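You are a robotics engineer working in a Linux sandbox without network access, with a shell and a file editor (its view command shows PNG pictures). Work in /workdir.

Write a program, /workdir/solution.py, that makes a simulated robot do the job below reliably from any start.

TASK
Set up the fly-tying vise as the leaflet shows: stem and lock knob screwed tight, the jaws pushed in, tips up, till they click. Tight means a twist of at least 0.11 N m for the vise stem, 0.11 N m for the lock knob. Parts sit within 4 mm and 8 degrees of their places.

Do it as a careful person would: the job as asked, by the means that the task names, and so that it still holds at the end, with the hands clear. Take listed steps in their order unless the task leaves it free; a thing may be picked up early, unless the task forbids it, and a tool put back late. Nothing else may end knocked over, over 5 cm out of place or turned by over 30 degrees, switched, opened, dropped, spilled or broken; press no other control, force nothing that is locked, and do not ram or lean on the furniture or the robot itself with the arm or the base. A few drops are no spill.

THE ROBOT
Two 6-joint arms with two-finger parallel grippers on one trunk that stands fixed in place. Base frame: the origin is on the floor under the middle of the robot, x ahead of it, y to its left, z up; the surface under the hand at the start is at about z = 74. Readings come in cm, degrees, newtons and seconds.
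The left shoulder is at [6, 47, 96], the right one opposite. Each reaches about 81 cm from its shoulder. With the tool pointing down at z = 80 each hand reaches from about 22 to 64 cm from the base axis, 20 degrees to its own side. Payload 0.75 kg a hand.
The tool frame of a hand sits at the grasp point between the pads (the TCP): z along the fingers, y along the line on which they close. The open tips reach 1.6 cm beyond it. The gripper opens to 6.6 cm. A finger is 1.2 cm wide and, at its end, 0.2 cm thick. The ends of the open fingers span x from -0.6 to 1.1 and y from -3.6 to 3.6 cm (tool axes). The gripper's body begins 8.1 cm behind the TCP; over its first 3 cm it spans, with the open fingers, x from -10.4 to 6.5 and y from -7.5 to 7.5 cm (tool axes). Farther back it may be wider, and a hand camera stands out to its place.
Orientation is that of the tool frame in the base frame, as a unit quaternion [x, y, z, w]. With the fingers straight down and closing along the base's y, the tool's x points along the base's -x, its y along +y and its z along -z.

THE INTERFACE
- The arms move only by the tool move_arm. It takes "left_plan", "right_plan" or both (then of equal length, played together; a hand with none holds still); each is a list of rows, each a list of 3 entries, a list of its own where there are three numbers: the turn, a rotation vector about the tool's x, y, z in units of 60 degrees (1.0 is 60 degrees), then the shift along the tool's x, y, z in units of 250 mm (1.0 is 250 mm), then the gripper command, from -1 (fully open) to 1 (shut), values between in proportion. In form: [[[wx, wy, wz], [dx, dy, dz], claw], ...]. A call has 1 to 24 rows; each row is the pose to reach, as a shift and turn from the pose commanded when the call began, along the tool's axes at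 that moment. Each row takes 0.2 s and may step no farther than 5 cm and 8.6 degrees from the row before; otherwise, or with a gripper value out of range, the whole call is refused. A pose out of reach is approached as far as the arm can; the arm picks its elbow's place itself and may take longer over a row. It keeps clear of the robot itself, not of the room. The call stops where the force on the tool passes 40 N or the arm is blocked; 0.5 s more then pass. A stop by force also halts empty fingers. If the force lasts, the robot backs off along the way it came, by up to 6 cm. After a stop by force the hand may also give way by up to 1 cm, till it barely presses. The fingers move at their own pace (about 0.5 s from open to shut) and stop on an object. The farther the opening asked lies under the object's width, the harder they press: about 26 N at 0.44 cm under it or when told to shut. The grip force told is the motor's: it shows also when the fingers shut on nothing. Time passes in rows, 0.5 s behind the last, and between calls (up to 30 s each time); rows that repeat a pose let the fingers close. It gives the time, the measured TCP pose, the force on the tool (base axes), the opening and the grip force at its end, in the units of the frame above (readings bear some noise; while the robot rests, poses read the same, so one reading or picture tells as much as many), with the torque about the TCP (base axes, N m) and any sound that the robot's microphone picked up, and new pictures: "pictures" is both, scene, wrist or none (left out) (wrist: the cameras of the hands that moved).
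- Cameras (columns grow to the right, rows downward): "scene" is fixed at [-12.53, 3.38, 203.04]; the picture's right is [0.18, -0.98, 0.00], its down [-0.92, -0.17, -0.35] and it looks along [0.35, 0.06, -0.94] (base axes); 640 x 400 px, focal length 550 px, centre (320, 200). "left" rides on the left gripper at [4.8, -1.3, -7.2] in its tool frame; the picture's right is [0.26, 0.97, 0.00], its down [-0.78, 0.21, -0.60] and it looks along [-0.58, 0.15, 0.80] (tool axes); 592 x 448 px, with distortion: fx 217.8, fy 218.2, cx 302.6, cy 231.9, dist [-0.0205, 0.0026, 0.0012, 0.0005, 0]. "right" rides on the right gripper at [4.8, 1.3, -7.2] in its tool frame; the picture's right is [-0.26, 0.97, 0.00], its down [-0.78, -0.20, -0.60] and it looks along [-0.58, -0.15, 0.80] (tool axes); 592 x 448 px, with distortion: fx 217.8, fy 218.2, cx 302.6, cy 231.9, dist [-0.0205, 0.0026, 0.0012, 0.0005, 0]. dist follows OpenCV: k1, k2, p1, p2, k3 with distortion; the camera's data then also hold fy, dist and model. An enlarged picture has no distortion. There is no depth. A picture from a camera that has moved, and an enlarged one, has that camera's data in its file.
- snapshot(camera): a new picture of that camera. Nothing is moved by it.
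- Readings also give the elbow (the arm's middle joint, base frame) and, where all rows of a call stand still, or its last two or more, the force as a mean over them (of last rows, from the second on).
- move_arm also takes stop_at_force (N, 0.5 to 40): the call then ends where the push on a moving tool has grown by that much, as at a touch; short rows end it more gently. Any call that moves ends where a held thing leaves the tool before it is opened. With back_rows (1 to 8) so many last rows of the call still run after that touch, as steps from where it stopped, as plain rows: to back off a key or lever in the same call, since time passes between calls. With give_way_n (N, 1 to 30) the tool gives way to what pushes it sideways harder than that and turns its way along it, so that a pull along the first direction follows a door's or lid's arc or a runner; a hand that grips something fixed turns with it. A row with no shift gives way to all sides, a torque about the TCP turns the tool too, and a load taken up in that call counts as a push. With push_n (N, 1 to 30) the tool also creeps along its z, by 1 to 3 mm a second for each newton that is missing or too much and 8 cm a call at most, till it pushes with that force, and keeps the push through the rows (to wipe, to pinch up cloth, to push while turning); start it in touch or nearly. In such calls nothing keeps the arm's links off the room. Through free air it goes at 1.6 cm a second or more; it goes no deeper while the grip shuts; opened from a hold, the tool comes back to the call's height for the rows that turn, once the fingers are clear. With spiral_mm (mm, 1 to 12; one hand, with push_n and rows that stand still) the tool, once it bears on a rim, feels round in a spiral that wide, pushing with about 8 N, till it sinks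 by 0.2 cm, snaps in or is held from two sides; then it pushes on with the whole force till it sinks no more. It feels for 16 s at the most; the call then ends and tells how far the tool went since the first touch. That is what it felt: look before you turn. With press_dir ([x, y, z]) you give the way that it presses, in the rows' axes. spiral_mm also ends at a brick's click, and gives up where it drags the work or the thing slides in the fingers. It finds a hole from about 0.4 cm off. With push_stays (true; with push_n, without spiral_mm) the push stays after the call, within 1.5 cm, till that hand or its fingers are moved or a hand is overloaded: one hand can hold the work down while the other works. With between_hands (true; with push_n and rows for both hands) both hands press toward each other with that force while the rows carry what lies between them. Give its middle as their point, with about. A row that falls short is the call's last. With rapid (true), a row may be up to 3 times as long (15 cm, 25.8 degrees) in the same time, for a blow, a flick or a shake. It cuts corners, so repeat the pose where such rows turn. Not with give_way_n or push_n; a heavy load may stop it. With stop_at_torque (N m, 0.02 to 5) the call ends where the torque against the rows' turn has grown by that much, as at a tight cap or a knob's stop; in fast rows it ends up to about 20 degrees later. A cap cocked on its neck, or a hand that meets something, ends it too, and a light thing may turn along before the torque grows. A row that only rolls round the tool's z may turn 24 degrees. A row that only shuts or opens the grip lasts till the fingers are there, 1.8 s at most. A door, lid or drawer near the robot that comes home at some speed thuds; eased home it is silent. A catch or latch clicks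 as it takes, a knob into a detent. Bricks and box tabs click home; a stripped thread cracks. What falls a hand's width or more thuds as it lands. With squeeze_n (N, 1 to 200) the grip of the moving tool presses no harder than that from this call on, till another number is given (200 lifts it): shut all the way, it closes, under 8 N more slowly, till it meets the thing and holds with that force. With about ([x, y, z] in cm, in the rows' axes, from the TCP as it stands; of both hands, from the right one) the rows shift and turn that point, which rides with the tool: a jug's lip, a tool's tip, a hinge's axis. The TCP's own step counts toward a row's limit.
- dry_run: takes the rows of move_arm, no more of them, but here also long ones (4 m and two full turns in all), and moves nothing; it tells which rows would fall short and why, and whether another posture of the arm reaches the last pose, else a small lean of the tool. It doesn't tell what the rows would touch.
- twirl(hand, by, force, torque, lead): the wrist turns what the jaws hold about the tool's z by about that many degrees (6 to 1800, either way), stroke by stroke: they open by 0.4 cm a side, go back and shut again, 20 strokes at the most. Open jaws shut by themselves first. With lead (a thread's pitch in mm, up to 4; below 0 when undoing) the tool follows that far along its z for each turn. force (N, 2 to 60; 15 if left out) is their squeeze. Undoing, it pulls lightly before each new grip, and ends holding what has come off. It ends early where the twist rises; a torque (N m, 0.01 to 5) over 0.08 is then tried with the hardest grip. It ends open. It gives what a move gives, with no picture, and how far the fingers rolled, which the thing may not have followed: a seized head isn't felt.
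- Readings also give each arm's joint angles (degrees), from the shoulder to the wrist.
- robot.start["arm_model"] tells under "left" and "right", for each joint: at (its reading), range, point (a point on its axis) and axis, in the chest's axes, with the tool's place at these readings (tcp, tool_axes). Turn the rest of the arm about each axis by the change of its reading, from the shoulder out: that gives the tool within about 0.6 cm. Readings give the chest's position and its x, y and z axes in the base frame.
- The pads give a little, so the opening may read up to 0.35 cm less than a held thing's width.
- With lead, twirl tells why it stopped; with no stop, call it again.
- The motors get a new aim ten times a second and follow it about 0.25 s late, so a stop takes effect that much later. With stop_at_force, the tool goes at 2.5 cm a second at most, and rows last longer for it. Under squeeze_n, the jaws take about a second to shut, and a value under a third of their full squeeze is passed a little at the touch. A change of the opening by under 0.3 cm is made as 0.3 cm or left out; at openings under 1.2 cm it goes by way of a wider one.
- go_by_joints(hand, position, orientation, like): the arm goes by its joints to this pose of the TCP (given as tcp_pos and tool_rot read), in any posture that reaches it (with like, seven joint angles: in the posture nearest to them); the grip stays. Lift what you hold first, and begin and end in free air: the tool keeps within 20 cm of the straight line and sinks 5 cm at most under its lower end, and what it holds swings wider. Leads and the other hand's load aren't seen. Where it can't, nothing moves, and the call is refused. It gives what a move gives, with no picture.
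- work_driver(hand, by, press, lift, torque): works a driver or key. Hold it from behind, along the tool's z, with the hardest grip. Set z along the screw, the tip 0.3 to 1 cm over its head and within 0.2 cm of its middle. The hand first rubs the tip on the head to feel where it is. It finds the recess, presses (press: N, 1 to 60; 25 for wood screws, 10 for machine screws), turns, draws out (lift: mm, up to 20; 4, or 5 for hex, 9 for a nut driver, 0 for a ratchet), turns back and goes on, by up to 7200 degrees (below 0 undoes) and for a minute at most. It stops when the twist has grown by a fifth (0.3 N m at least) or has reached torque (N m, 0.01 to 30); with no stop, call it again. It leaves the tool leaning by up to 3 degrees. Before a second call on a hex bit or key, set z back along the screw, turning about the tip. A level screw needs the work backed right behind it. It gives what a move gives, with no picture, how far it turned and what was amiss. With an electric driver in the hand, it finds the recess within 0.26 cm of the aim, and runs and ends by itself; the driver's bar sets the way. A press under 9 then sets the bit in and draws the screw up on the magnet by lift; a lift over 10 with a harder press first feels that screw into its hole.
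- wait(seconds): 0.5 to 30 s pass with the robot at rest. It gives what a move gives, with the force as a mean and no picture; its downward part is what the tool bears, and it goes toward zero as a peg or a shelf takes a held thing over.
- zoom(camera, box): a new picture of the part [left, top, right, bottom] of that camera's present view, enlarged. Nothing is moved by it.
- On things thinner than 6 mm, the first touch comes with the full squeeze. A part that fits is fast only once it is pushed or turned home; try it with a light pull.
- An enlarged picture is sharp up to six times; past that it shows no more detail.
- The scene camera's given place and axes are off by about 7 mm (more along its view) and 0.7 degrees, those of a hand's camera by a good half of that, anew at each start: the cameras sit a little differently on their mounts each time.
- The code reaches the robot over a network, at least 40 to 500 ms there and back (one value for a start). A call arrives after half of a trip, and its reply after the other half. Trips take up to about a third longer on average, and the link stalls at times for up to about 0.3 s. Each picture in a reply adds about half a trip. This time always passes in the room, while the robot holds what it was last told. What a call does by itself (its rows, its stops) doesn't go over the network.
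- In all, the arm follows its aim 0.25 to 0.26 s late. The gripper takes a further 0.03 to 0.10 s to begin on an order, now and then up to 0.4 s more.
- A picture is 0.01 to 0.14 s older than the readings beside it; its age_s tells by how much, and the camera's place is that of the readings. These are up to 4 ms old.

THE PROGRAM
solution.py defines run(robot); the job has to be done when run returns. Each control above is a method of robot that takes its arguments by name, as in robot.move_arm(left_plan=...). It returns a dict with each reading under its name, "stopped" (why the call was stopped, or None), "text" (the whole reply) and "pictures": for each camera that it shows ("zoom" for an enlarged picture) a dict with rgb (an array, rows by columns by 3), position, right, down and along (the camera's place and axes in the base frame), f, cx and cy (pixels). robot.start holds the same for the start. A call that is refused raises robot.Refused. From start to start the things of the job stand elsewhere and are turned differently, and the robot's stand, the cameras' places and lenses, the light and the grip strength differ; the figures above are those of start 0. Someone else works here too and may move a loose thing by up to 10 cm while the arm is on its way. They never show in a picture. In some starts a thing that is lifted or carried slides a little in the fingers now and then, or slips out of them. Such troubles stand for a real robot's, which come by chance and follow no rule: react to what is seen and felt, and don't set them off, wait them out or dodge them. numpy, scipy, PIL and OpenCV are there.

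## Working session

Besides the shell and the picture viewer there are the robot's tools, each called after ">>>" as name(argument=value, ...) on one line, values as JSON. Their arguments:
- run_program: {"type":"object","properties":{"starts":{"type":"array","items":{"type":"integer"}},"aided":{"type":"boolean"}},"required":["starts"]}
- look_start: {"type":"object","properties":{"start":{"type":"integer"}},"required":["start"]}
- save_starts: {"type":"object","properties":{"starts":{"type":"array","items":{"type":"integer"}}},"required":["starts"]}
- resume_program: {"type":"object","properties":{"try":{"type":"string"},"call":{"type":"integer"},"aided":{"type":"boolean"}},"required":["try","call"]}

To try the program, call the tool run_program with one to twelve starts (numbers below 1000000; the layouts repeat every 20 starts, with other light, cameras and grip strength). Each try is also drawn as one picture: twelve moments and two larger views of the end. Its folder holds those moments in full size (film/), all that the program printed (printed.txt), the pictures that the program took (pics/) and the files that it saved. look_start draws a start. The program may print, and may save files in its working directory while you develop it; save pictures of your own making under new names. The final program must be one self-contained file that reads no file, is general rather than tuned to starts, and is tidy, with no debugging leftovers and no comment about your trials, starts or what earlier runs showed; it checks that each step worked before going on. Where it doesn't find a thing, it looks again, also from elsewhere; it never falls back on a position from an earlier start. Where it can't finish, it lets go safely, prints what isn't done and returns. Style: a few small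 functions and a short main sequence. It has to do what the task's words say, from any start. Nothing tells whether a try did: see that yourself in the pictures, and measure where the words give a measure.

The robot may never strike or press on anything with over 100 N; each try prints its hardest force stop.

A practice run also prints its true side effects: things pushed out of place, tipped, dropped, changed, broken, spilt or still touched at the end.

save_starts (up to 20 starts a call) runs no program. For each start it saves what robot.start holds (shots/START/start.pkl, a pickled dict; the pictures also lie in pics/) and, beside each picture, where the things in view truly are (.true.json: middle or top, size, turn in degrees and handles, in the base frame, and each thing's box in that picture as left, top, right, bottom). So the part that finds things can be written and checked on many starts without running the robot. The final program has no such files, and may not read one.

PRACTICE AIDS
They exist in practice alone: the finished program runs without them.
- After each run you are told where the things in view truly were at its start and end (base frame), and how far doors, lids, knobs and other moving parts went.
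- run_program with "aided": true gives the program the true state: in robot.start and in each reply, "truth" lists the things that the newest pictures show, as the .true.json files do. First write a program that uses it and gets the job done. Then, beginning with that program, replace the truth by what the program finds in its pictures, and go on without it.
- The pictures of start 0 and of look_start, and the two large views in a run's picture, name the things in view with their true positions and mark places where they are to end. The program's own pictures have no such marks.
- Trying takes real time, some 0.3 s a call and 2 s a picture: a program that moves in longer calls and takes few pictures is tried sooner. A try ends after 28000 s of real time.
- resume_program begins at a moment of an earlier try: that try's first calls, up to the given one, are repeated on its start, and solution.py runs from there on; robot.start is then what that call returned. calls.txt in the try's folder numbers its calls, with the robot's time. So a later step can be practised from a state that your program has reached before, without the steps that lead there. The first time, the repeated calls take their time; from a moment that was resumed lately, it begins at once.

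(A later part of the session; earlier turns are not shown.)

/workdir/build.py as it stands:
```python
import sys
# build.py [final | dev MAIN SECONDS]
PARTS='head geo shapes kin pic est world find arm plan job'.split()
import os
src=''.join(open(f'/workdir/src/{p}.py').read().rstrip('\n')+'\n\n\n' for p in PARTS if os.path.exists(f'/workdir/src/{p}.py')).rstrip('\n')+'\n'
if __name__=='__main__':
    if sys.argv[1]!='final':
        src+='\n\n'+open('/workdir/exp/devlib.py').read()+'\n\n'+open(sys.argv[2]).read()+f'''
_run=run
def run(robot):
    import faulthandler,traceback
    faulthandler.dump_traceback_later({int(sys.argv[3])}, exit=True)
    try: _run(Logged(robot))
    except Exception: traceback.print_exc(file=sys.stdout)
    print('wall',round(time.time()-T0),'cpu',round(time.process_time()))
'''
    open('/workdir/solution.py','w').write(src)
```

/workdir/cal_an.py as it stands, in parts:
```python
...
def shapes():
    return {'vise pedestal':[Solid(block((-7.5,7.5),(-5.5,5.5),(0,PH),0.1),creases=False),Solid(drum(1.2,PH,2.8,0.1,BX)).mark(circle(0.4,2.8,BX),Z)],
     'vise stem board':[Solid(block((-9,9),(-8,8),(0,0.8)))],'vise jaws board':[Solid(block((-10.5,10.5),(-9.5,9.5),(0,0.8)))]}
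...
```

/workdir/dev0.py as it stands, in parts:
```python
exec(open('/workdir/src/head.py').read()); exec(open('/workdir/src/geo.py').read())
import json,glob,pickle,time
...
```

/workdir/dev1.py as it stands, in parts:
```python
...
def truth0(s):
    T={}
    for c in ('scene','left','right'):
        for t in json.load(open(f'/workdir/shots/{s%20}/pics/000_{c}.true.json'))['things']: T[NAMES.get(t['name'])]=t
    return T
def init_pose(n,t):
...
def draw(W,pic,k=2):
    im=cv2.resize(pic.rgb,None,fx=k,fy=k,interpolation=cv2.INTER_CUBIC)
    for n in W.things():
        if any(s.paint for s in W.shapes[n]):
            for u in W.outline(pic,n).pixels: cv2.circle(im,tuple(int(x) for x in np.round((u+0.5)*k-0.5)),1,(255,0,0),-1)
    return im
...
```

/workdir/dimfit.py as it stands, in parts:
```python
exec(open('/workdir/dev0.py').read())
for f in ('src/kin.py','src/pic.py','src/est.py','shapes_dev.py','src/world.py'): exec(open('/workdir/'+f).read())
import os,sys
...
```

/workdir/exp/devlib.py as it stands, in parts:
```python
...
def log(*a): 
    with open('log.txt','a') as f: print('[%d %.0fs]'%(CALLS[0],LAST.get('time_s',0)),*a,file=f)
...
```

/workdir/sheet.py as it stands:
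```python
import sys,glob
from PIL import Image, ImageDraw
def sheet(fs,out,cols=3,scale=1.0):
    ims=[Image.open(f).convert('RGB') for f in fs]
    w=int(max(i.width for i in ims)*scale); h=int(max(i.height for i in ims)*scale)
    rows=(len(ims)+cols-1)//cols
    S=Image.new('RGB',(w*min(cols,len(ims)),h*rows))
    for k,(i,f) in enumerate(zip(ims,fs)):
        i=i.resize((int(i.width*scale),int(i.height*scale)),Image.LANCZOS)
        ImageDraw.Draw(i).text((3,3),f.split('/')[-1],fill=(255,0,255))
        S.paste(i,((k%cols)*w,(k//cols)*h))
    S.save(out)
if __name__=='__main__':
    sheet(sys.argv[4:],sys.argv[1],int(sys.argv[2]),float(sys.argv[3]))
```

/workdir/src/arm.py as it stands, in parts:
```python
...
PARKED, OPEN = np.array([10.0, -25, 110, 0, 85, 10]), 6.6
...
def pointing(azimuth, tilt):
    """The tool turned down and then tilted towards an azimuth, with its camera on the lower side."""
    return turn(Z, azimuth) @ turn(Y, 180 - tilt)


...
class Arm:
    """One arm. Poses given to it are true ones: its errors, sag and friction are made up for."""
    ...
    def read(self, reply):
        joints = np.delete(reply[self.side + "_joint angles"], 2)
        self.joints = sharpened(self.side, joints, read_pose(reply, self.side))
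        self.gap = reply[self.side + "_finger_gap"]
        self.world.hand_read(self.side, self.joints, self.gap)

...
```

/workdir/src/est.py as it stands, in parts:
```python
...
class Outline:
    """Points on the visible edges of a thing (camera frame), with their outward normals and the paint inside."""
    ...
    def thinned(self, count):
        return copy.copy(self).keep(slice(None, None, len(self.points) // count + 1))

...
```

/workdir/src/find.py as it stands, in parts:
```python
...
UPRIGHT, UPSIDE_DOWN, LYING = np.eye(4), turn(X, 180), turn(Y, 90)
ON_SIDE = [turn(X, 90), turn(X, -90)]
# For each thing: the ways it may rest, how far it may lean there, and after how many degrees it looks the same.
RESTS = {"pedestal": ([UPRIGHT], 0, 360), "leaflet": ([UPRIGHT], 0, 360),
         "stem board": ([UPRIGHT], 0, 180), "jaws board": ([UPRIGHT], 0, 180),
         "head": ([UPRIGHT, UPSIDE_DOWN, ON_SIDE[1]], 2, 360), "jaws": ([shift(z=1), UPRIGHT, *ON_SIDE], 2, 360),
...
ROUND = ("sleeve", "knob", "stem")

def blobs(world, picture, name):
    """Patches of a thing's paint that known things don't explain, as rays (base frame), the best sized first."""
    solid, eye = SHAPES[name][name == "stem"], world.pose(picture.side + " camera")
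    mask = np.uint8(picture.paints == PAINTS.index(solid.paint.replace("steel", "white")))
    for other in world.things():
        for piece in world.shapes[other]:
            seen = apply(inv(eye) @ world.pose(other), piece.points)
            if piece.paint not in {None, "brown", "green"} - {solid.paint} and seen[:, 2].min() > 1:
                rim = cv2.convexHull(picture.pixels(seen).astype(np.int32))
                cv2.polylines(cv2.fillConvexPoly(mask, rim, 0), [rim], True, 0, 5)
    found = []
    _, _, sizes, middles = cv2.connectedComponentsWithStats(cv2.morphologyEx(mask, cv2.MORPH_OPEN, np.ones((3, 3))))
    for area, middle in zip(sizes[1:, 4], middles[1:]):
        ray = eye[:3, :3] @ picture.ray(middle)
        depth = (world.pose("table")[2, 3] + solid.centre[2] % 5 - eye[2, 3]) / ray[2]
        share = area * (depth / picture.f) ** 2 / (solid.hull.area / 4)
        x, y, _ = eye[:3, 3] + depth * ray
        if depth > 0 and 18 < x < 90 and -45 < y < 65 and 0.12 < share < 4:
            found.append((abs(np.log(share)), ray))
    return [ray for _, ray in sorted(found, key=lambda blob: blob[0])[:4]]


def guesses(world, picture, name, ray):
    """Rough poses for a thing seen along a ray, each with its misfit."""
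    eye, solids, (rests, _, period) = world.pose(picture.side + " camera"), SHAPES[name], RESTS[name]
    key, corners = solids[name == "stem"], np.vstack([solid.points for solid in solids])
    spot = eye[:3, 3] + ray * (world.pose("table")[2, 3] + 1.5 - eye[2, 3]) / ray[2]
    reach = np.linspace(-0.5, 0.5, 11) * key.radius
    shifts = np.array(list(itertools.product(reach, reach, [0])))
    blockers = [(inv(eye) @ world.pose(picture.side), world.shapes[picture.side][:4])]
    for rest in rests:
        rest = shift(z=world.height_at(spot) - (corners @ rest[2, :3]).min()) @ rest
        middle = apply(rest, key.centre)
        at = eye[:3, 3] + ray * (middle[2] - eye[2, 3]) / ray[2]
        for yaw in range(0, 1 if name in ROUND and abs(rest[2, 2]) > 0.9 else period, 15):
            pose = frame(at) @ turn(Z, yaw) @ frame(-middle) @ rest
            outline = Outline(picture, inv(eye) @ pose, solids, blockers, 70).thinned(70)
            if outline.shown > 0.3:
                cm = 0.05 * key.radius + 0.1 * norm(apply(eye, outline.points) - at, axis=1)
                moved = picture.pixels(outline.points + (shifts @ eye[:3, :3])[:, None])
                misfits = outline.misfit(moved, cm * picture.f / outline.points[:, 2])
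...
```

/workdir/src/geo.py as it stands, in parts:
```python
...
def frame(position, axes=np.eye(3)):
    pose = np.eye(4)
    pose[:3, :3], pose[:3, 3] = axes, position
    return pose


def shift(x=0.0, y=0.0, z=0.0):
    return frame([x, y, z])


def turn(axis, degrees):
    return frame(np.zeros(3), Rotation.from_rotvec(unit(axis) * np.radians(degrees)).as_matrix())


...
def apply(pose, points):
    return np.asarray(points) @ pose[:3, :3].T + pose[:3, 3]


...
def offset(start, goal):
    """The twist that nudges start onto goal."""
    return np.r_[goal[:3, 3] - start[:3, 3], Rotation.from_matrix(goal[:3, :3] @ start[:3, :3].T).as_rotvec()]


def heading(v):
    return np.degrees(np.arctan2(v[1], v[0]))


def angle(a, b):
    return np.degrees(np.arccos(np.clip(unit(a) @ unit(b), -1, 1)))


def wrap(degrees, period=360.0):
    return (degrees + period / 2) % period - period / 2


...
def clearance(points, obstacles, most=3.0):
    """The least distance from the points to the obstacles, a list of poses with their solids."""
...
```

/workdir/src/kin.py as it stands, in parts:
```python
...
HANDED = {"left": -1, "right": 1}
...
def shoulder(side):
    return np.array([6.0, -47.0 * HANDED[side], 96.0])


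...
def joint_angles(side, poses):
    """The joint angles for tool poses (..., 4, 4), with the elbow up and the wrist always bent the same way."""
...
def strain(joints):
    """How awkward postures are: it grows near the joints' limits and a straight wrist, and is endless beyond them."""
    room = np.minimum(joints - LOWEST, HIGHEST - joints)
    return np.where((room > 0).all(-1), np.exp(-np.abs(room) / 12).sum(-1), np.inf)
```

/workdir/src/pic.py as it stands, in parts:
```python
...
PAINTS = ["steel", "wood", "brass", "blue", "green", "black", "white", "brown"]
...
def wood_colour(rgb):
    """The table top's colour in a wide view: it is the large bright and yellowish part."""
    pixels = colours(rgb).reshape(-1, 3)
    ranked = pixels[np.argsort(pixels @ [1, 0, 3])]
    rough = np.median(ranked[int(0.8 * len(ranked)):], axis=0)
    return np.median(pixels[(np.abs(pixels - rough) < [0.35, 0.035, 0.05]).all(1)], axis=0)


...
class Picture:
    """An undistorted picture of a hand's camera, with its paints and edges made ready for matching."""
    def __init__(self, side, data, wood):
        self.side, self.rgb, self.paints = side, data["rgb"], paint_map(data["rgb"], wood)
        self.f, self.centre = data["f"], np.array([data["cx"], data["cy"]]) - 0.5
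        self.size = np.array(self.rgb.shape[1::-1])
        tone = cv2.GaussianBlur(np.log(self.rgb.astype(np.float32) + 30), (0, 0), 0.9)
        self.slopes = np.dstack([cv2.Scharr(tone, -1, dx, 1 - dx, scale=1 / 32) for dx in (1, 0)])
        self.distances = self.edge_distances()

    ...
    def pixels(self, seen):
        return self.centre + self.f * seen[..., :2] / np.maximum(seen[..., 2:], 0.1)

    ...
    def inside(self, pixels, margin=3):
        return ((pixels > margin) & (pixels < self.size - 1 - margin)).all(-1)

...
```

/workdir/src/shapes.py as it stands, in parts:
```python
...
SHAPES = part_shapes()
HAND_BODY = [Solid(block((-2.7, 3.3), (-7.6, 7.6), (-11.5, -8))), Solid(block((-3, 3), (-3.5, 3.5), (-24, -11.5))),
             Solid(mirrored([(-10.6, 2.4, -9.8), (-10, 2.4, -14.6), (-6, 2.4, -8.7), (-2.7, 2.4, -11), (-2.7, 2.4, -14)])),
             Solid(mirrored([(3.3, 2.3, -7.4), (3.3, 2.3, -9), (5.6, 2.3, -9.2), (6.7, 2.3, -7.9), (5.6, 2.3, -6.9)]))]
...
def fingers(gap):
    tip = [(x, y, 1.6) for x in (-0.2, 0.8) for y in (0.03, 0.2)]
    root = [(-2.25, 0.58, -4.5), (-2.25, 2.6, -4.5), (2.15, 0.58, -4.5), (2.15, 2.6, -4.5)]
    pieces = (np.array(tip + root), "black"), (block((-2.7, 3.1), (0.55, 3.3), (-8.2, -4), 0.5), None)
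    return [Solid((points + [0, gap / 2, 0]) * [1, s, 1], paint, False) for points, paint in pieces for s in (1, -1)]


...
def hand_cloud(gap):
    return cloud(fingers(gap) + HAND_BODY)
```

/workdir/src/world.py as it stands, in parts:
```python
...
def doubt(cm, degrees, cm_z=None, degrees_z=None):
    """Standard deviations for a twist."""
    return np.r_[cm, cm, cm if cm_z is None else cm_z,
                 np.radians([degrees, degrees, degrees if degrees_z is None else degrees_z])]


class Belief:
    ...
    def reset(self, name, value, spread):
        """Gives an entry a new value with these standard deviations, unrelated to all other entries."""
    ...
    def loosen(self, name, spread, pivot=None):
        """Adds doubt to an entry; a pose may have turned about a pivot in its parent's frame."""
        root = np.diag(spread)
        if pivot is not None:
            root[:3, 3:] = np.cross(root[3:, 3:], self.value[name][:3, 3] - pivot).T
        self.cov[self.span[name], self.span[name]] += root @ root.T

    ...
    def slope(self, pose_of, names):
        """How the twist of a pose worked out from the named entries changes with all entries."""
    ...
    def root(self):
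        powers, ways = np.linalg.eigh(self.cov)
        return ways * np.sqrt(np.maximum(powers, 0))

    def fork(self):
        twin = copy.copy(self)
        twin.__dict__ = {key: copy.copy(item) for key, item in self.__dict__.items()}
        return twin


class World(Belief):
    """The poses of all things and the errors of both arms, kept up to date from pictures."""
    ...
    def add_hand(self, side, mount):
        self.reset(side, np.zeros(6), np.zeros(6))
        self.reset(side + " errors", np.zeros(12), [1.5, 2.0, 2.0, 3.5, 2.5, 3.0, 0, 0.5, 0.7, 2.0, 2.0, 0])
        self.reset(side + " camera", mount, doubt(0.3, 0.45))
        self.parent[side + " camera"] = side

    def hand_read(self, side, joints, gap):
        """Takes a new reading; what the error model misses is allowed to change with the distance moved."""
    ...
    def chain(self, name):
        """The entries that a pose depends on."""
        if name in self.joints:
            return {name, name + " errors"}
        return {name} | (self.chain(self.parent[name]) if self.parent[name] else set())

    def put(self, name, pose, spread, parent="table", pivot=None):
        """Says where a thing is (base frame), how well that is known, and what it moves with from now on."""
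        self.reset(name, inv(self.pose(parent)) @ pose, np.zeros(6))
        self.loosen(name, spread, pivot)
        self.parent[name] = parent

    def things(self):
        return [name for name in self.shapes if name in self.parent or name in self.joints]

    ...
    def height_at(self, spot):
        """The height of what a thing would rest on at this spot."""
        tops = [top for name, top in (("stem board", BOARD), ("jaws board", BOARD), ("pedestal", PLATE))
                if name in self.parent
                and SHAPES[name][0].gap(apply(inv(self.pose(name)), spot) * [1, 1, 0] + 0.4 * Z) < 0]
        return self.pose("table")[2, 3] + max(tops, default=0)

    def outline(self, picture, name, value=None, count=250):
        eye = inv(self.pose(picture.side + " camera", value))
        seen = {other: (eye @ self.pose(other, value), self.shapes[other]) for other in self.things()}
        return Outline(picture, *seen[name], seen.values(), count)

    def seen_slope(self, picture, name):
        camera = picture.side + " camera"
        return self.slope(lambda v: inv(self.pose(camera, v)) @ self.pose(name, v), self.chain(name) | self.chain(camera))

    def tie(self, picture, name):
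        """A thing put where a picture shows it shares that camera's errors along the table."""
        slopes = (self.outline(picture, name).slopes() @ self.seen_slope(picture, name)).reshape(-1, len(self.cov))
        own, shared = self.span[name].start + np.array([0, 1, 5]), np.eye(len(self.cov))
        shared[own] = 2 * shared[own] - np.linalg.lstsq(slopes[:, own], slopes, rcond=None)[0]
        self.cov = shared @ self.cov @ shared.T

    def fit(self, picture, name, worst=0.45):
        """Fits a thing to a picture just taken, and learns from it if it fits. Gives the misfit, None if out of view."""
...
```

```bash
cd /workdir; export OMP_NUM_THREADS=1 OPENBLAS_NUM_THREADS=1; python3 - <<'E'
p='src/pic.py'; s=open(p).read()
s=s.replace('''        self.size = np.array(self.rgb.shape[1::-1])
''','''        self.size, self.eye, self.hands = np.array(self.rgb.shape[1::-1]), side + " camera", {}
''')
open(p,'w').write(s)
p='src/world.py'; s=open(p).read()
a=s.index('    def outline(self'); b=s.index('    def tie(self')
s=s[:a]+'''    def scene(self, picture, value=None):
        """All things as that camera sees them."""
        eye = inv(self.pose(picture.eye, value))
        return {name: (eye @ self.pose(name, value), self.shapes[name]) for name in self.things()} | picture.hands

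    def keep(self, picture, name):
        """Lets a picture be used after the hands have moved on."""
        picture.hands = {side: seen for side, seen in self.scene(picture).items() if side in self.joints}
        self.attach(name, "table", picture.eye)
        picture.eye = name

    def outline(self, picture, name, value=None):
        scene = self.scene(picture, value)
        return Outline(picture, *scene[name], scene.values(), 250)

    def relative(self, name, parent):
        """The pose of one thing in another's frame, and how it changes with all entries."""
        def pose_of(value):
            return inv(self.pose(parent, value)) @ self.pose(name, value)
        return pose_of(self.value), self.slope(pose_of, self.chain(name) | self.chain(parent))

'''+s[b:]
s=s.replace("self.seen_slope(picture, name)","self.relative(name, picture.eye)[1]")
s=s.replace('''    def things(self):''','''    def attach(self, name, parent, source=None):
        """Lets a thing, or a new copy of the source's pose, move with another from now on."""
        if source:
            self.reset(name, np.eye(4), np.zeros(6))
        shared = np.eye(len(self.cov))
        self.value[name], shared[self.span[name]] = self.relative(source or name, parent)
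        self.parent[name], self.cov = parent, shared @ self.cov @ shared.T

    def things(self):''')
open(p,'w').write(s)
p='src/find.py'; s=open(p).read()
s=s[:s.index('def blobs')]+'''def blobs(world, picture, name):
    """Patches of a thing's paint that known things don't explain: how badly sized each is, and its ray."""
    solid, eye = SHAPES[name][name == "stem"], world.pose(picture.eye)
    mask = np.uint8(picture.paints == PAINTS.index(solid.paint.replace("steel", "white")))
    for pose, pieces in world.scene(picture).values():
        for piece in pieces:
            seen = apply(pose, piece.points)
            if piece.paint not in {None, "brown", "green"} - {solid.paint} and seen[:, 2].min() > 1:
                rim = cv2.convexHull(picture.pixels(seen).astype(np.int32))
                cv2.polylines(cv2.fillConvexPoly(mask, rim, 0), [rim], True, 0, 5)
    _, _, sizes, middles = cv2.connectedComponentsWithStats(cv2.morphologyEx(mask, cv2.MORPH_OPEN, np.ones((3, 3))))
    for box, middle in zip(sizes[1:], middles[1:]):
        ray = picture.ray(middle)
        depth = (world.pose("table")[2, 3] + solid.centre[2] - eye[2, 3]) / (eye[2, :3] @ ray)
        share = box[4] * (depth / picture.f) ** 2 * norm(ray) ** -1 / (solid.hull.area / 4)
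        spot, cut = apply(eye, depth * ray), not picture.inside(np.array([box[:2], box[:2] + box[2:4]]), 0).all()
        if depth > 0 and 18 < spot[0] < 90 and -45 < spot[1] < 65 and 0.12 < share < 4:
            yield abs(np.log(share)) + 0.5 * cut + depth / 60, picture, spot


def guesses(world, name, picture, spot):
    """Rough poses for a thing seen at a spot, each with its misfit."""
    eye, solids, (rests, _, yaws) = world.pose(picture.eye), SHAPES[name], RESTS[name]
    key, corners = solids[name == "stem"], np.vstack([solid.points for solid in solids])
    ray, reach = spot - eye[:3, 3], np.linspace(-0.5, 0.5, 11) * key.radius
    shifts = np.array(list(itertools.product(reach, reach, [0])))
    blockers = [(pose, pieces[:4]) for pose, pieces in [world.scene(picture)[picture.side]]]
    for rest in rests:
        rest = shift(z=world.height_at(spot) - (corners @ rest[2, :3]).min()) @ rest
        middle = apply(rest, key.centre)
        at = eye[:3, 3] + ray * (middle[2] - eye[2, 3]) / ray[2]
        for yaw in [0] if name in ROUND and abs(rest[2, 2]) > 0.9 else yaws:
            pose = frame(at) @ turn(Z, yaw) @ frame(-middle) @ rest
            outline = Outline(picture, inv(eye) @ pose, solids, blockers, 70).thinned(70)
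            if outline.shown > 0.25:
                cm = 0.05 * key.radius + 0.1 * norm(apply(eye, outline.points) - at, axis=1)
                moved = picture.pixels(outline.points + (shifts @ eye[:3, :3])[:, None])
                misfits = outline.misfit(moved, cm * picture.f / outline.points[:, 2])
                yield misfits.min(), picture, frame(shifts[misfits.argmin()]) @ pose, at


def evidence(world, pictures, name):
    """Fits a thing to each of the pictures that shows it. Gives how much they speak for it."""
    total = 0
    for picture in pictures:
        shown = world.outline(picture, name).shown
        misfit = world.fit(picture, name) if shown > 0.25 else None
        total += 0 if misfit is None else shown * max(0.45 - misfit, -0.25)
        if total < 0 and picture is pictures[0]:
            break
    return total


def discover(world, pictures, name):
    """Looks for a thing all over some pictures. Tells whether it was found."""
    world.parent.pop(name, None)
    spots = []
    for _, picture, spot in sorted((b for p in pictures for b in blobs(world, p, name)), key=lambda b: b[0]):
        if sum(norm(spot - other) < 2 + SHAPES[name][0].radius for _, other in spots) < 2 + (name == "leaflet"):
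            spots.append((picture, spot))
    rough = sorted((guess for spot in spots[:7] for guess in guesses(world, name, *spot)), key=lambda guess: guess[0])
    lean, trials = RESTS[name][1], []
    for _, picture, pose, pivot in rough[:14]:
        if len(trials) < 6 and not any(norm(offset(pose, t.pose(name)) * [1, 1, 1, 6, 6, 6]) < 2.5 for _, t in trials):
            trial = world.fork()
            spread = doubt(0.25 + 0.1 * SHAPES[name][0].radius, lean, 0.3 * (lean > 0), 7)
            trial.put(name, pose, spread, pivot=pivot)
            trial.tie(picture, name)
            trials.append((evidence(trial, sorted(pictures, key=lambda p: p is not picture), name), trial))
    support, best = max(trials, key=lambda trial: trial[0], default=(0, None))
    if support > 0.12:
        world.__dict__ = best.__dict__
    return support
'''
s=s.replace('''# For each thing: the ways it may rest, how far it may lean there, and after how many degrees it looks the same.
RESTS = {"pedestal": ([UPRIGHT], 0, 360), "leaflet": ([UPRIGHT], 0, 360),
         "stem board": ([UPRIGHT], 0, 180), "jaws board": ([UPRIGHT], 0, 180),''','''ANY_WAY = range(0, 360, 15)
# For each thing: the ways it may rest, how far it may lean there, and which ways it may point.
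RESTS = {"pedestal": ([UPRIGHT], 0, 360), "stem board": ([UPRIGHT], 0, 360),
         "jaws board": ([UPRIGHT], 0, range(0, 180, 15)), "leaflet": ([UPRIGHT], 0, range(-48, 49, 8)),''').replace(', 360)',', ANY_WAY)').replace('range(0, ANY_WAY, 15)','range(0, 360, 15)')
open(p,'w').write(s)
p='src/world.py'; s=open(p).read()
s=s.replace('''        if pivot is not None:
            root[:3, 3:] = np.cross(root[3:, 3:], self.value[name][:3, 3] - pivot).T''','''        if pivot is not None:
            root[:3, 3:] = np.cross(root[3:, 3:], self.value[name][:3, 3] - pivot).T''')
s=s.replace('''        self.reset(name, inv(self.pose(parent)) @ pose, np.zeros(6))
        self.loosen(name, spread, pivot)''','''        back = inv(self.pose(parent))
        self.reset(name, back @ pose, np.zeros(6))
        self.loosen(name, spread, None if pivot is None else apply(back, pivot))''')
open(p,'w').write(s)
E
sed -n 1,14p src/find.py
cat > t_find.py <<'E'
exec(open('/workdir/dev1.py').read())
PAL=np.array([(0,0,0),(230,200,120),(255,60,0),(0,0,255),(0,150,0),(0,0,0),(255,255,255),(140,70,20)],np.uint8)
for run in sys.argv[2:]:
    s=int(run.split('start')[1]); T=truth0(s); M,data=pickle.load(open(run+'/survey.pkl','rb')); W=World(); wood={}; t0=time.time(); pics=[]; res={}
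    for k,(h,q,gap,d) in enumerate(data):
        first=h not in wood
        if first: W.add_hand(h,M[h]); W.joints.clear(); wood[h]=wood_colour(d['rgb'])
        W.hand_read(h,q,gap); pic=Picture(h,d,wood[h])
        if first: res[h]=W.fit(pic,h)
        W.keep(pic,'view %d'%k); pics.append(pic)
    W.joints.clear(); 
    for h in HANDED: W.joints[h]=PARKED
    for n in RESTS: res[n]=discover(W,pics,n)
    if sys.argv[1]=='v':
        for k,pic in enumerate(pics):
            Image.fromarray(draw(W,pic)).save(f'v/f_{s}_{k:02d}.png'); Image.fromarray(PAL[pic.paints]).save(f'v/p_{s}_{k:02d}.png')
    common=middle('pedestal',W.pose('pedestal'))-middle('pedestal',init_pose('pedestal',T['pedestal'])) if 'pedestal' in W.parent else 0
    print(s,'%.2f %.2f'%(res['left'],res['right']),common,' | '.join('%s %.1f %s'%(n,res[n],'MISSING' if n not in W.parent else '?' if n not in T else '%.1f/%.0f'%(norm(middle(n,W.pose(n))-middle(n,init_pose(n,T[n]))-common),angle(W.pose(n)[:3,2],Z) if n in ROUND else wrap(heading(W.pose(n)[:,0])-heading(init_pose(n,T[n])[:,0]),180 if n=='jaws board' else 360))) for n in RESTS),'| %.0fs'%(time.time()-t0),flush=True)
E
(timeout 550 python3 t_find.py v runs/008_start2{0,1,2,3,4,5} > /tmp/o1 2>&1 & timeout 550 python3 t_find.py v runs/008_start{27,29,33,34,36,37} > /tmp/o2 2>&1; wait); cat /tmp/o1 /tmp/o2
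```

```text
# ---------------------------------------------------------------- finding things

UPRIGHT, UPSIDE_DOWN, LYING = np.eye(4), turn(X, 180), turn(Y, 90)
ON_SIDE = [turn(X, 90), turn(X, -90)]
ANY_WAY = range(0, 360, 15)
# For each thing: the ways it may rest, how far it may lean there, and which ways it may point.
RESTS = {"pedestal": ([UPRIGHT], 0, ANY_WAY), "stem board": ([UPRIGHT], 0, ANY_WAY),
         "jaws board": ([UPRIGHT], 0, range(0, 180, 15)), "leaflet": ([UPRIGHT], 0, range(-48, 49, 8)),
         "head": ([UPRIGHT, UPSIDE_DOWN, ON_SIDE[1]], 2, ANY_WAY), "jaws": ([shift(z=1), UPRIGHT, *ON_SIDE], 2, ANY_WAY),
         "dish": ([UPRIGHT, UPSIDE_DOWN], 3, ANY_WAY), "cradle": ([turn(Y, 3), *ON_SIDE], 4, ANY_WAY),
         "sleeve": ([UPRIGHT, LYING], 6, ANY_WAY), "knob": ([UPRIGHT, UPSIDE_DOWN, LYING], 14, ANY_WAY),
         "stem": ([shift(z=0.2), turn(Y, 92)], 1.5, ANY_WAY)}
ROUND = ("sleeve", "knob", "stem")

20 -0.29 -0.31 [-0.62 -0.24 -0.03] pedestal 2.0 0.0/-1 | stem board 1.0 0.3/-1 | jaws board 0.5 0.4/-0 | leaflet 1.2 0.2/-1 | head 0.7 0.3/-2 | jaws 0.7 0.3/13 | dish 0.8 0.4/-1 | cradle 0.7 0.2/-1 | sleeve 2.6 0.3/89 | knob 1.0 0.5/8 | stem 0.5 0.3/0 | 22s
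21 -0.27 -0.27 [0.54 0.02 0.1 ] pedestal 2.0 0.0/-0 | stem board 0.9 0.1/0 | jaws board 1.5 0.1/-0 | leaflet 1.2 0.1/0 | head 0.8 0.2/-1 | jaws 0.9 0.2/10 | dish 1.1 0.2/-0 | cradle 0.6 0.3/-0 | sleeve 1.1 0.1/2 | knob 2.7 0.1/1 | stem 0.6 0.1/0 | 25s
22 -0.28 -0.27 [-0.22 -0.09 -0.1 ] pedestal 1.8 0.0/-0 | stem board 0.6 0.1/0 | jaws board 1.2 0.1/0 | leaflet 1.3 0.1/0 | head 0.5 0.1/2 | jaws 1.0 0.3/0 | dish 0.7 0.3/0 | cradle 0.3 0.2/0 | sleeve 1.6 0.3/83 | knob 1.5 0.2/1 | stem 0.3 0.3/0 | 23s
23 -0.25 -0.28 [ 0.59 -0.97 -0.06] pedestal 1.8 0.0/-1 | stem board 0.7 0.5/-2 | jaws board 1.3 0.4/-1 | leaflet 1.0 0.4/-1 | head 0.6 0.5/-5 | jaws 1.2 0.5/14 | dish 1.0 0.6/-1 | cradle 0.8 0.2/-1 | sleeve 2.3 0.3/105 | knob 0.5 0.7/14 | stem 0.5 0.6/0 | 20s
24 -0.27 -0.26 [ 0.4   0.12 -0.01] pedestal 2.3 0.0/-0 | stem board 0.8 0.1/0 | jaws board 1.4 0.2/0 | leaflet 1.0 0.1/0 | head 0.8 0.1/-2 | jaws 1.2 0.1/0 | dish 1.6 0.1/0 | cradle 0.6 0.1/0 | sleeve 1.7 0.1/90 | knob 0.6 0.9/28 | stem 0.3 0.1/0 | 22s
25 -0.22 -0.28 [0.94 0.52 0.06] pedestal 2.8 0.0/1 | stem board 1.2 0.2/1 | jaws board 2.0 0.3/1 | leaflet 1.4 0.1/0 | head 1.2 0.2/4 | jaws 0.9 0.3/1 | dish 1.5 0.3/1 | cradle 0.1 0.7/-4 | sleeve 1.8 0.3/1 | knob 1.2 0.4/8 | stem 0.7 0.4/0 | 23s
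27 -0.19 -0.25 [ 0.38 -0.2   0.03] pedestal 1.9 0.0/0 | stem board 1.4 0.1/-0 | jaws board 1.3 0.1/-0 | leaflet 1.4 0.1/0 | head 0.8 0.1/-6 | jaws 0.8 0.1/2 | dish 0.8 0.2/-0 | cradle 0.8 0.2/0 | sleeve 1.6 0.1/0 | knob 0.7 0.1/89 | stem 0.7 0.1/0 | 22s
29 -0.31 -0.29 [ 0.12 -0.29 -0.09] pedestal 2.5 0.0/0 | stem board 1.4 0.1/-0 | jaws board 1.2 0.2/-0 | leaflet 0.8 0.2/-1 | head 1.1 0.1/-12 | jaws 0.6 0.3/9 | dish 0.8 0.2/-0 | cradle 1.1 0.1/-0 | sleeve 1.1 0.2/0 | knob 1.3 0.2/3 | stem 0.7 0.2/0 | 21s
33 -0.30 -0.24 [ 0.09 -0.23  0.06] pedestal 1.2 0.0/0 | stem board 0.8 0.1/0 | jaws board 1.4 0.1/0 | leaflet 1.8 0.1/1 | head 0.8 0.1/-4 | jaws 1.0 0.1/6 | dish 1.5 0.2/-0 | cradle 0.5 0.2/0 | sleeve 0.8 0.4/2 | knob 0.5 0.5/14 | stem 0.5 0.1/0 | 22s
34 -0.29 -0.30 [ 0.93 -1.49  0.04] pedestal 2.6 0.0/-2 | stem board 1.4 0.8/-2 | jaws board 2.1 ? | leaflet 1.1 ? | head 0.8 0.7/-3 | jaws 0.6 0.8/-2 | dish 1.1 1.0/-2 | cradle 0.9 0.9/-2 | sleeve 1.6 0.6/1 | knob 1.5 0.9/3 | stem 0.4 0.8/0 | 26s
36 -0.31 -0.28 [-0.42  0.86  0.02] pedestal 2.0 0.0/0 | stem board 1.3 0.2/1 | jaws board 1.3 0.1/1 | leaflet 1.4 0.2/1 | head 0.8 0.2/-1 | jaws 0.5 0.3/10 | dish 0.8 0.5/1 | cradle 0.8 0.4/1 | sleeve 0.9 0.3/2 | knob 3.0 0.1/1 | stem 0.6 0.3/0 | 25s
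37 -0.26 -0.27 [ 0.83 -0.63  0.03] pedestal 1.3 0.0/-2 | stem board 0.9 0.5/-1 | jaws board 1.3 0.7/-1 | leaflet 1.5 0.9/-2 | head 0.6 0.4/1 | jaws 0.6 0.6/-2 | dish 1.0 1.0/-2 | cradle 0.5 0.6/-2 | sleeve 1.3 0.5/2 | knob 1.0 0.6/5 | stem 0.5 0.7/0 | 22s
```

```bash
cd /workdir; python3 sheet.py v/a.png 3 0.55 v/f_25_00.png v/f_25_02.png v/f_25_03.png v/f_33_04.png v/f_33_05.png v/f_33_07.png
```

```text
(no output)
```

View /workdir/v/a.png

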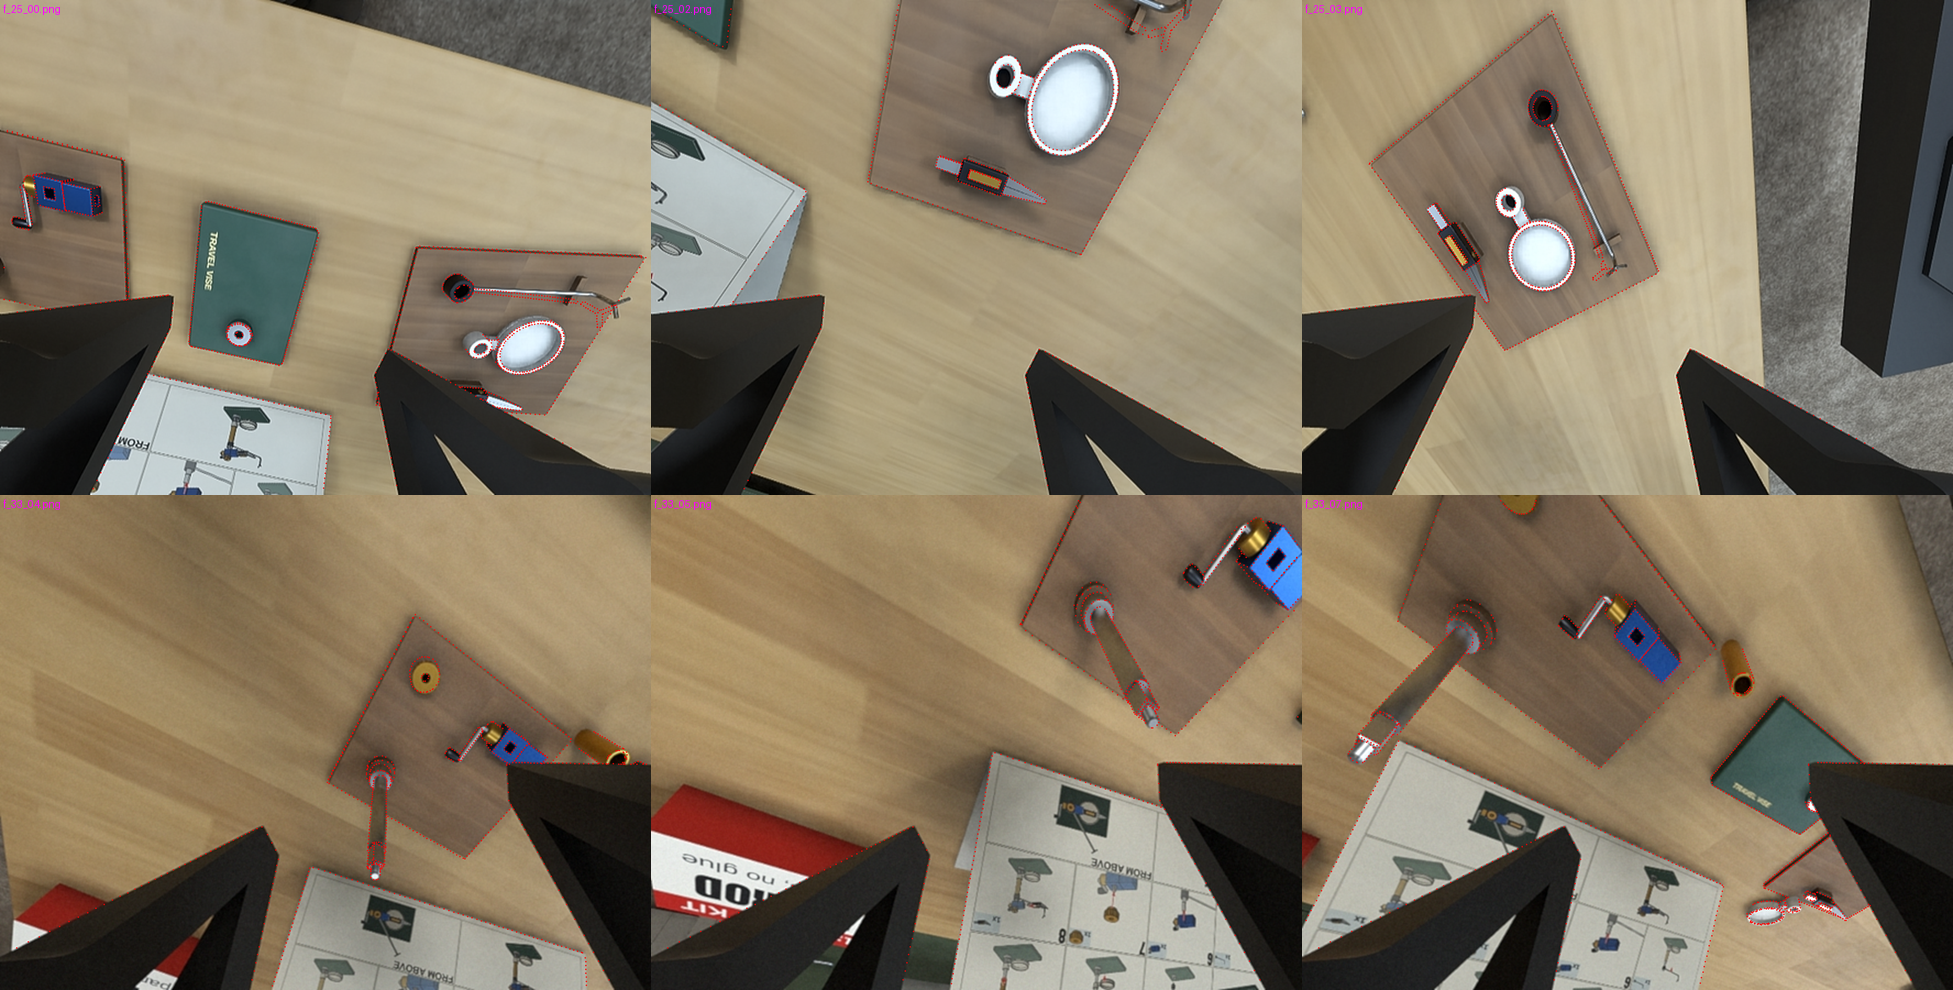

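```bash
cd /workdir; export OMP_NUM_THREADS=1 OPENBLAS_NUM_THREADS=1; python3 - <<'E'
p='src/find.py'; s=open(p).read()
s=s.replace('''        if len(trials) < 6 and not any(norm(offset(pose, t.pose(name)) * [1, 1, 1, 6, 6, 6]) < 2.5 for _, t in trials):
''','''        tried = any(support > 0.3 and distance(pose, trial.pose(name)) < 2.5 for support, trial in trials)
        if len(trials) < 6 and not tried:
''')
open(p,'w').write(s)
p='src/geo.py'; s=open(p).read()
s=s.replace('''def heading(v):''','''def distance(a, b):
    """How far apart two poses are, with ten degrees counted as a centimetre."""
    return norm(offset(a, b) * np.repeat([1, 5.7], 3))


def products(*choices):
    """All products of one pose from each list."""
    return functools.reduce(lambda a, b: (a[:, None] @ np.array(b)).reshape(-1, 4, 4), choices, np.eye(4)[None])


def heading(v):''')
open(p,'w').write(s)
E
cat > src/plan.py <<'E'
# ---------------------------------------------------------------- choosing grasps

# For each part: the points at which it is gripped, its width there, and the sides from which the hand may come.
HANDLES = {"pedestal": ([2.3 * Z], 2.76, ANY_WAY), "stem": ([4.5 * Z, 6.5 * Z, 8.5 * Z], 1.2, ANY_WAY),
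           "dish": ([Z], 2.2, ANY_WAY), "sleeve": ([5.5 * Z, 4 * Z], 1.8, ANY_WAY), "cradle": ([Z], 2.18, ANY_WAY),
           "head": ([1.1 * Z + 0.3 * X], 2.34, (0, 180)), "knob": ([Z], 2.38, ANY_WAY), "jaws": ([3.9 * X], 1.52, (0, 180))}
TILTS = [sign * tilt for tilt in (0, 12, 24, 34, 42, 50, 58, 66, 75, 90, 105, 120, 135, 150, 165) for sign in (1, -1)][1:]
SPREAD = 1.6


def spun(pose, yaws=ANY_WAY):
    return products([pose], [turn(Z, yaw) for yaw in yaws])


@functools.cache
def grasps(name):
    """Tool poses in the part's frame, and what speaks against each."""
    points, _, sides = HANDLES[name]
    poses = products([frame(point) for point in points], spun(np.eye(4), sides), [pointing(0, t) for t in TILTS],
                     [shift(-0.2, 0, -depth) for depth in (0, 0.5, 0.9)])
    return poses, np.resize([0, 0.05, 0.15], len(poses))


def effort(arm, poses):
    """How awkward tool poses are for an arm; endless where it can't take them."""
    lowest = poses[..., 2, 3] + (poses[..., 2, :3] @ HAND_CORNERS.T).min(-1) - arm.world.pose("table")[2, 3]
    joints = joint_angles(arm.side, poses) - arm.world.value[arm.side + " errors"][:6]
    return strain(joints) + np.where((lowest > 0.25) & (poses[..., 2, 2] < 0.2), 0, np.inf)


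def room_to_grip(arm, name, pose, grasp, entry=np.eye(4)):
    """How freely the hand gets to and from a part at this pose."""
    open_hand, hand = hand_cloud(HANDLES[name][1] + SPREAD), pose @ grasp
    room = clearance(apply(grasp, open_hand), [(np.eye(4), SHAPES[name])], 0.6) + 0.1
    for poses in [hand], [hand @ shift(z=-3), hand @ shift(z=-7), pose @ entry @ grasp]:
        if room > 0.25:
            room = arm.room(poses, open_hand, [name, arm.other.side], room)
    return room


def choose(arm, name, start, goals, entry, options=None, goal_costs=0):
    """The best way for an arm to take a part at start and bring it to one of the goals: cost, grasp and goal."""
    options, costs = options or grasps(name)
    if start is not None:
        costs = costs + effort(arm, start @ options) + 0.3 * effort(arm, start @ options @ shift(z=-7))
    options, costs = options[costs < np.inf], costs[costs < np.inf]
    ends = [effort(arm, (goals @ way)[:, None] @ options) for way in (np.eye(4), entry)]
    totals = costs + np.maximum(*ends) + np.reshape(goal_costs, (-1, 1))
    rooms, best = {}, (np.inf, None, None)

    def room(pose, grasp, way):
        key = (np.round(pose @ grasp, 1) + 0).tobytes()
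        if key not in rooms:
            rooms[key] = room_to_grip(arm, name, pose, grasp, way)
        return rooms[key]

    for g, k in zip(*np.unravel_index(np.argsort(totals, axis=None)[:6000], totals.shape)):
        if totals[g, k] >= best[0] or len(rooms) > 500:
            break
        least = 0.7 if start is None else room(start, options[k], np.eye(4))
        least = min(least, room(goals[g], options[k], entry)) if least > 0.25 else least
        if least > 0.25 and totals[g, k] + 0.7 - least < best[0]:
            best = totals[g, k] + 0.7 - least, options[k], goals[g]
    return best
E
python3 - <<'E'
p='/workdir/src/shapes.py'; s=open(p).read()
s+='''

HAND_CORNERS = np.unique(np.vstack([solid.points for solid in fingers(3) + HAND_BODY]) * [1, 0, 1], axis=0)
'''
open(p,'w').write(s)
E
cat > t_plan.py <<'E'
exec(open('/workdir/dev1.py').read())
class R: pass
def setup(s):
    r=R(); r.start=pickle.load(open(f'/workdir/shots/{s}/start.pkl','rb')); W=World(); A={h:Arm(r,W,h) for h in HANDED}; A['left'].other,A['right'].other=A['right'],A['left']
    for n,t in truth0(s).items():
        if n: W.put(n,init_pose(n,t),doubt(.1,1))
    return W,A
PL={'stem':(shift(z=2.4),1.5),'dish':(shift(z=4.6),15.8),'sleeve':(shift(z=6.6),13.8),'cradle':(shift(z=13.1)@turn(Z,-50),7.3),'head':(shift(z=16.4),4),'knob':(shift(z=19.2),1.2),'jaws':(shift(1.58,0,17.5),0)}
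if __name__=='__main__':
  for s in map(int,sys.argv[1:]):
    W,A=setup(s); P=W.pose('pedestal'); out=[]; t0=time.time()
    for n,(pl,up) in PL.items():
        goals=(P@pl)[None]; gc=0; entry=shift(z=up) if up else shift(3)
        if n in ROUND: goals=spun(P@pl)
        if n=='sleeve': goals=np.vstack([goals,])
        if n=='dish': goals=products(goals,[shift(z=z) for z in range(6)]); gc=np.arange(6)*.2; entry=shift(z=13)
        res=[]
        for h in HANDED:
            c,g,goal=choose(A[h],n,W.pose(n),goals,entry,goal_costs=gc)
            res.append('-' if g is None else '%s%.1f t%.0f%s'%(h[0],c,angle(-g[:3,2],Z)*np.sign(-g[2,0]+1e-9),' +%.0f'%(goal[2,3]-(P@pl)[2,3]) if n=='dish' else ''))
        out.append(n+' '+'/'.join(res)); W.put(n,P@(pl if n!='stem' else shift(z=1.8)),doubt(.1,1))
    print(s,'rL %.0f rR %.0f'%tuple(norm((P[:3,3]-shoulder(h))[:2]) for h in HANDED),' | '.join(out),'%.0fs'%(time.time()-t0),flush=True)
E
(timeout 550 python3 t_plan.py 0 1 2 3 4 5 6 7 8 9 > /tmp/o1 2>&1 & timeout 550 python3 t_plan.py 10 11 12 13 14 15 16 17 18 19 > /tmp/o2 2>&1; wait); cat /tmp/o1 /tmp/o2
```

```text
0 rL 50 rR 74 stem l0.6 t42/r1.4 t-66 | dish l1.2 t-50 +0/- | sleeve -/- | cradle l0.5 t-12/- | head l0.8 t12/- | knob -/- | jaws l0.3 t-12/- 1s
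1 rL 50 rR 66 stem l1.3 t-75/r0.6 t34 | dish l0.9 t-42 +0/- | sleeve l0.3 t12/r0.7 t42 | cradle l0.8 t-12/- | head l1.1 t-24/r1.1 t-50 | knob l1.3 t-50/r1.4 t-50 | jaws l0.2 t-34/- 1s
2 rL 54 rR 62 stem -/r0.4 t-42 | dish l1.3 t-42 +0/- | sleeve -/r1.3 t75 | cradle l0.8 t-24/- | head -/r1.6 t-50 | knob l1.7 t-50/r1.0 t-50 | jaws l0.5 t-24/- 1s
3 rL 50 rR 74 stem l1.3 t-75/r1.3 t-75 | dish l1.0 t-42 +0/- | sleeve l1.4 t90/r1.8 t75 | cradle l0.4 t-12/- | head l1.4 t24/- | knob -/r1.9 t-50 | jaws l0.3 t-12/- 1s
4 rL 52 rR 61 stem -/r0.4 t24 | dish l1.4 t0 +3/- | sleeve -/- | cradle l0.8 t-12/- | head -/r1.9 t50 | knob -/- | jaws l0.6 t-12/- 2s
5 rL 56 rR 73 stem l1.7 t-75/r1.2 t-75 | dish l1.0 t-42 +0/- | sleeve l0.8 t34/r1.5 t58 | cradle l0.8 t-34/- | head l1.3 t-24/- | knob -/- | jaws l0.3 t-24/- 1s
6 rL 52 rR 67 stem l2.7 t66/r0.6 t-50 | dish l0.9 t-42 +0/- | sleeve l0.7 t34/r0.7 t-50 | cradle l0.8 t-34/- | head l1.3 t-34/- | knob -/r1.0 t-50 | jaws l0.3 t0/- 1s
7 rL 48 rR 75 stem l0.7 t42/r1.6 t-66 | dish l1.5 t0 +3/- | sleeve l0.5 t24/r1.5 t-66 | cradle l0.7 t-24/- | head l0.9 t12/- | knob l1.8 t50/r1.3 t90 | jaws l0.3 t0/- 1s
8 rL 52 rR 59 stem -/r0.3 t24 | dish l1.2 t-42 +0/- | sleeve l1.1 t34/r0.4 t24 | cradle l0.8 t-12/- | head l2.0 t24/r1.0 t-50 | knob l2.0 t0/- | jaws l0.3 t-12/- 2s
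9 rL 59 rR 76 stem l1.4 t-66/r2.1 t-75 | dish l1.0 t-50 +0/- | sleeve l0.6 t24/r2.2 t-66 | cradle l1.1 t-34/- | head l1.2 t24/- | knob l2.3 t-50/- | jaws l0.3 t-34/- 1s
10 rL 59 rR 76 stem l1.7 t-75/r1.7 t-75 | dish l1.1 t-42 +0/- | sleeve l1.0 t34/r1.9 t66 | cradle l0.9 t-24/- | head l1.3 t-34/- | knob -/- | jaws l0.3 t12/- 1s
11 rL 55 rR 68 stem -/r0.7 t-50 | dish l1.2 t-42 +0/- | sleeve l1.4 t42/r0.9 t42 | cradle l0.9 t-24/- | head l2.0 t34/- | knob -/r1.1 t-50 | jaws l0.5 t0/- 1s
12 rL 47 rR 69 stem l0.8 t-50/r0.8 t42 | dish l0.9 t-42 +0/- | sleeve l0.5 t24/r1.0 t-58 | cradle l0.6 t0/- | head l1.2 t-12/- | knob -/r0.9 t-90 | jaws l0.3 t-24/- 1s
13 rL 40 rR 72 stem l1.4 t-75/r1.0 t50 | dish l2.1 t-24 +4/- | sleeve l0.3 t-24/r1.1 t50 | cradle l0.7 t-12/- | head l1.3 t-24/- | knob -/r1.3 t-50 | jaws l0.3 t12/- 1s
14 rL 53 rR 69 stem l1.7 t66/r0.8 t-66 | dish l2.1 t0 +3/- | sleeve l0.6 t24/r1.1 t58 | cradle l0.3 t-24/- | head l2.1 t24/r1.2 t-50 | knob l2.3 t-50/r1.2 t-50 | jaws l0.4 t-24/- 0s
15 rL 55 rR 67 stem l2.1 t-66/r0.6 t-50 | dish l1.2 t-42 +0/- | sleeve l0.9 t34/r0.6 t-58 | cradle l0.8 t-42/- | head l1.4 t24/- | knob -/r0.8 t-90 | jaws l0.3 t12/- 1s
16 rL 55 rR 74 stem l1.8 t-75/r1.3 t-75 | dish l0.9 t-42 +0/- | sleeve l1.6 t66/r1.2 t-58 | cradle l0.9 t12/- | head l1.2 t-34/- | knob -/- | jaws l0.3 t-12/- 1s
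17 rL 41 rR 68 stem l0.6 t34/r0.7 t42 | dish l1.5 t0 +3/- | sleeve l0.3 t24/r1.1 t50 | cradle l0.7 t-12/- | head l0.9 t0/- | knob l2.2 t-50/r1.1 t-50 | jaws l0.2 t-24/- 1s
18 rL 56 rR 58 stem -/r0.3 t24 | dish l1.2 t-42 +0/- | sleeve -/r0.4 t24 | cradle l0.7 t12/- | head -/r0.9 t-42 | knob -/r0.9 t-50 | jaws l0.8 t-24/- 2s
19 rL 49 rR 69 stem l1.0 t-66/r0.8 t42 | dish l0.9 t-42 +0/- | sleeve l0.3 t12/r0.9 t42 | cradle l0.8 t-42/- | head l1.1 t12/r1.6 t-50 | knob l1.8 t-50/r1.2 t-50 | jaws l0.2 t-24/- 2s
```

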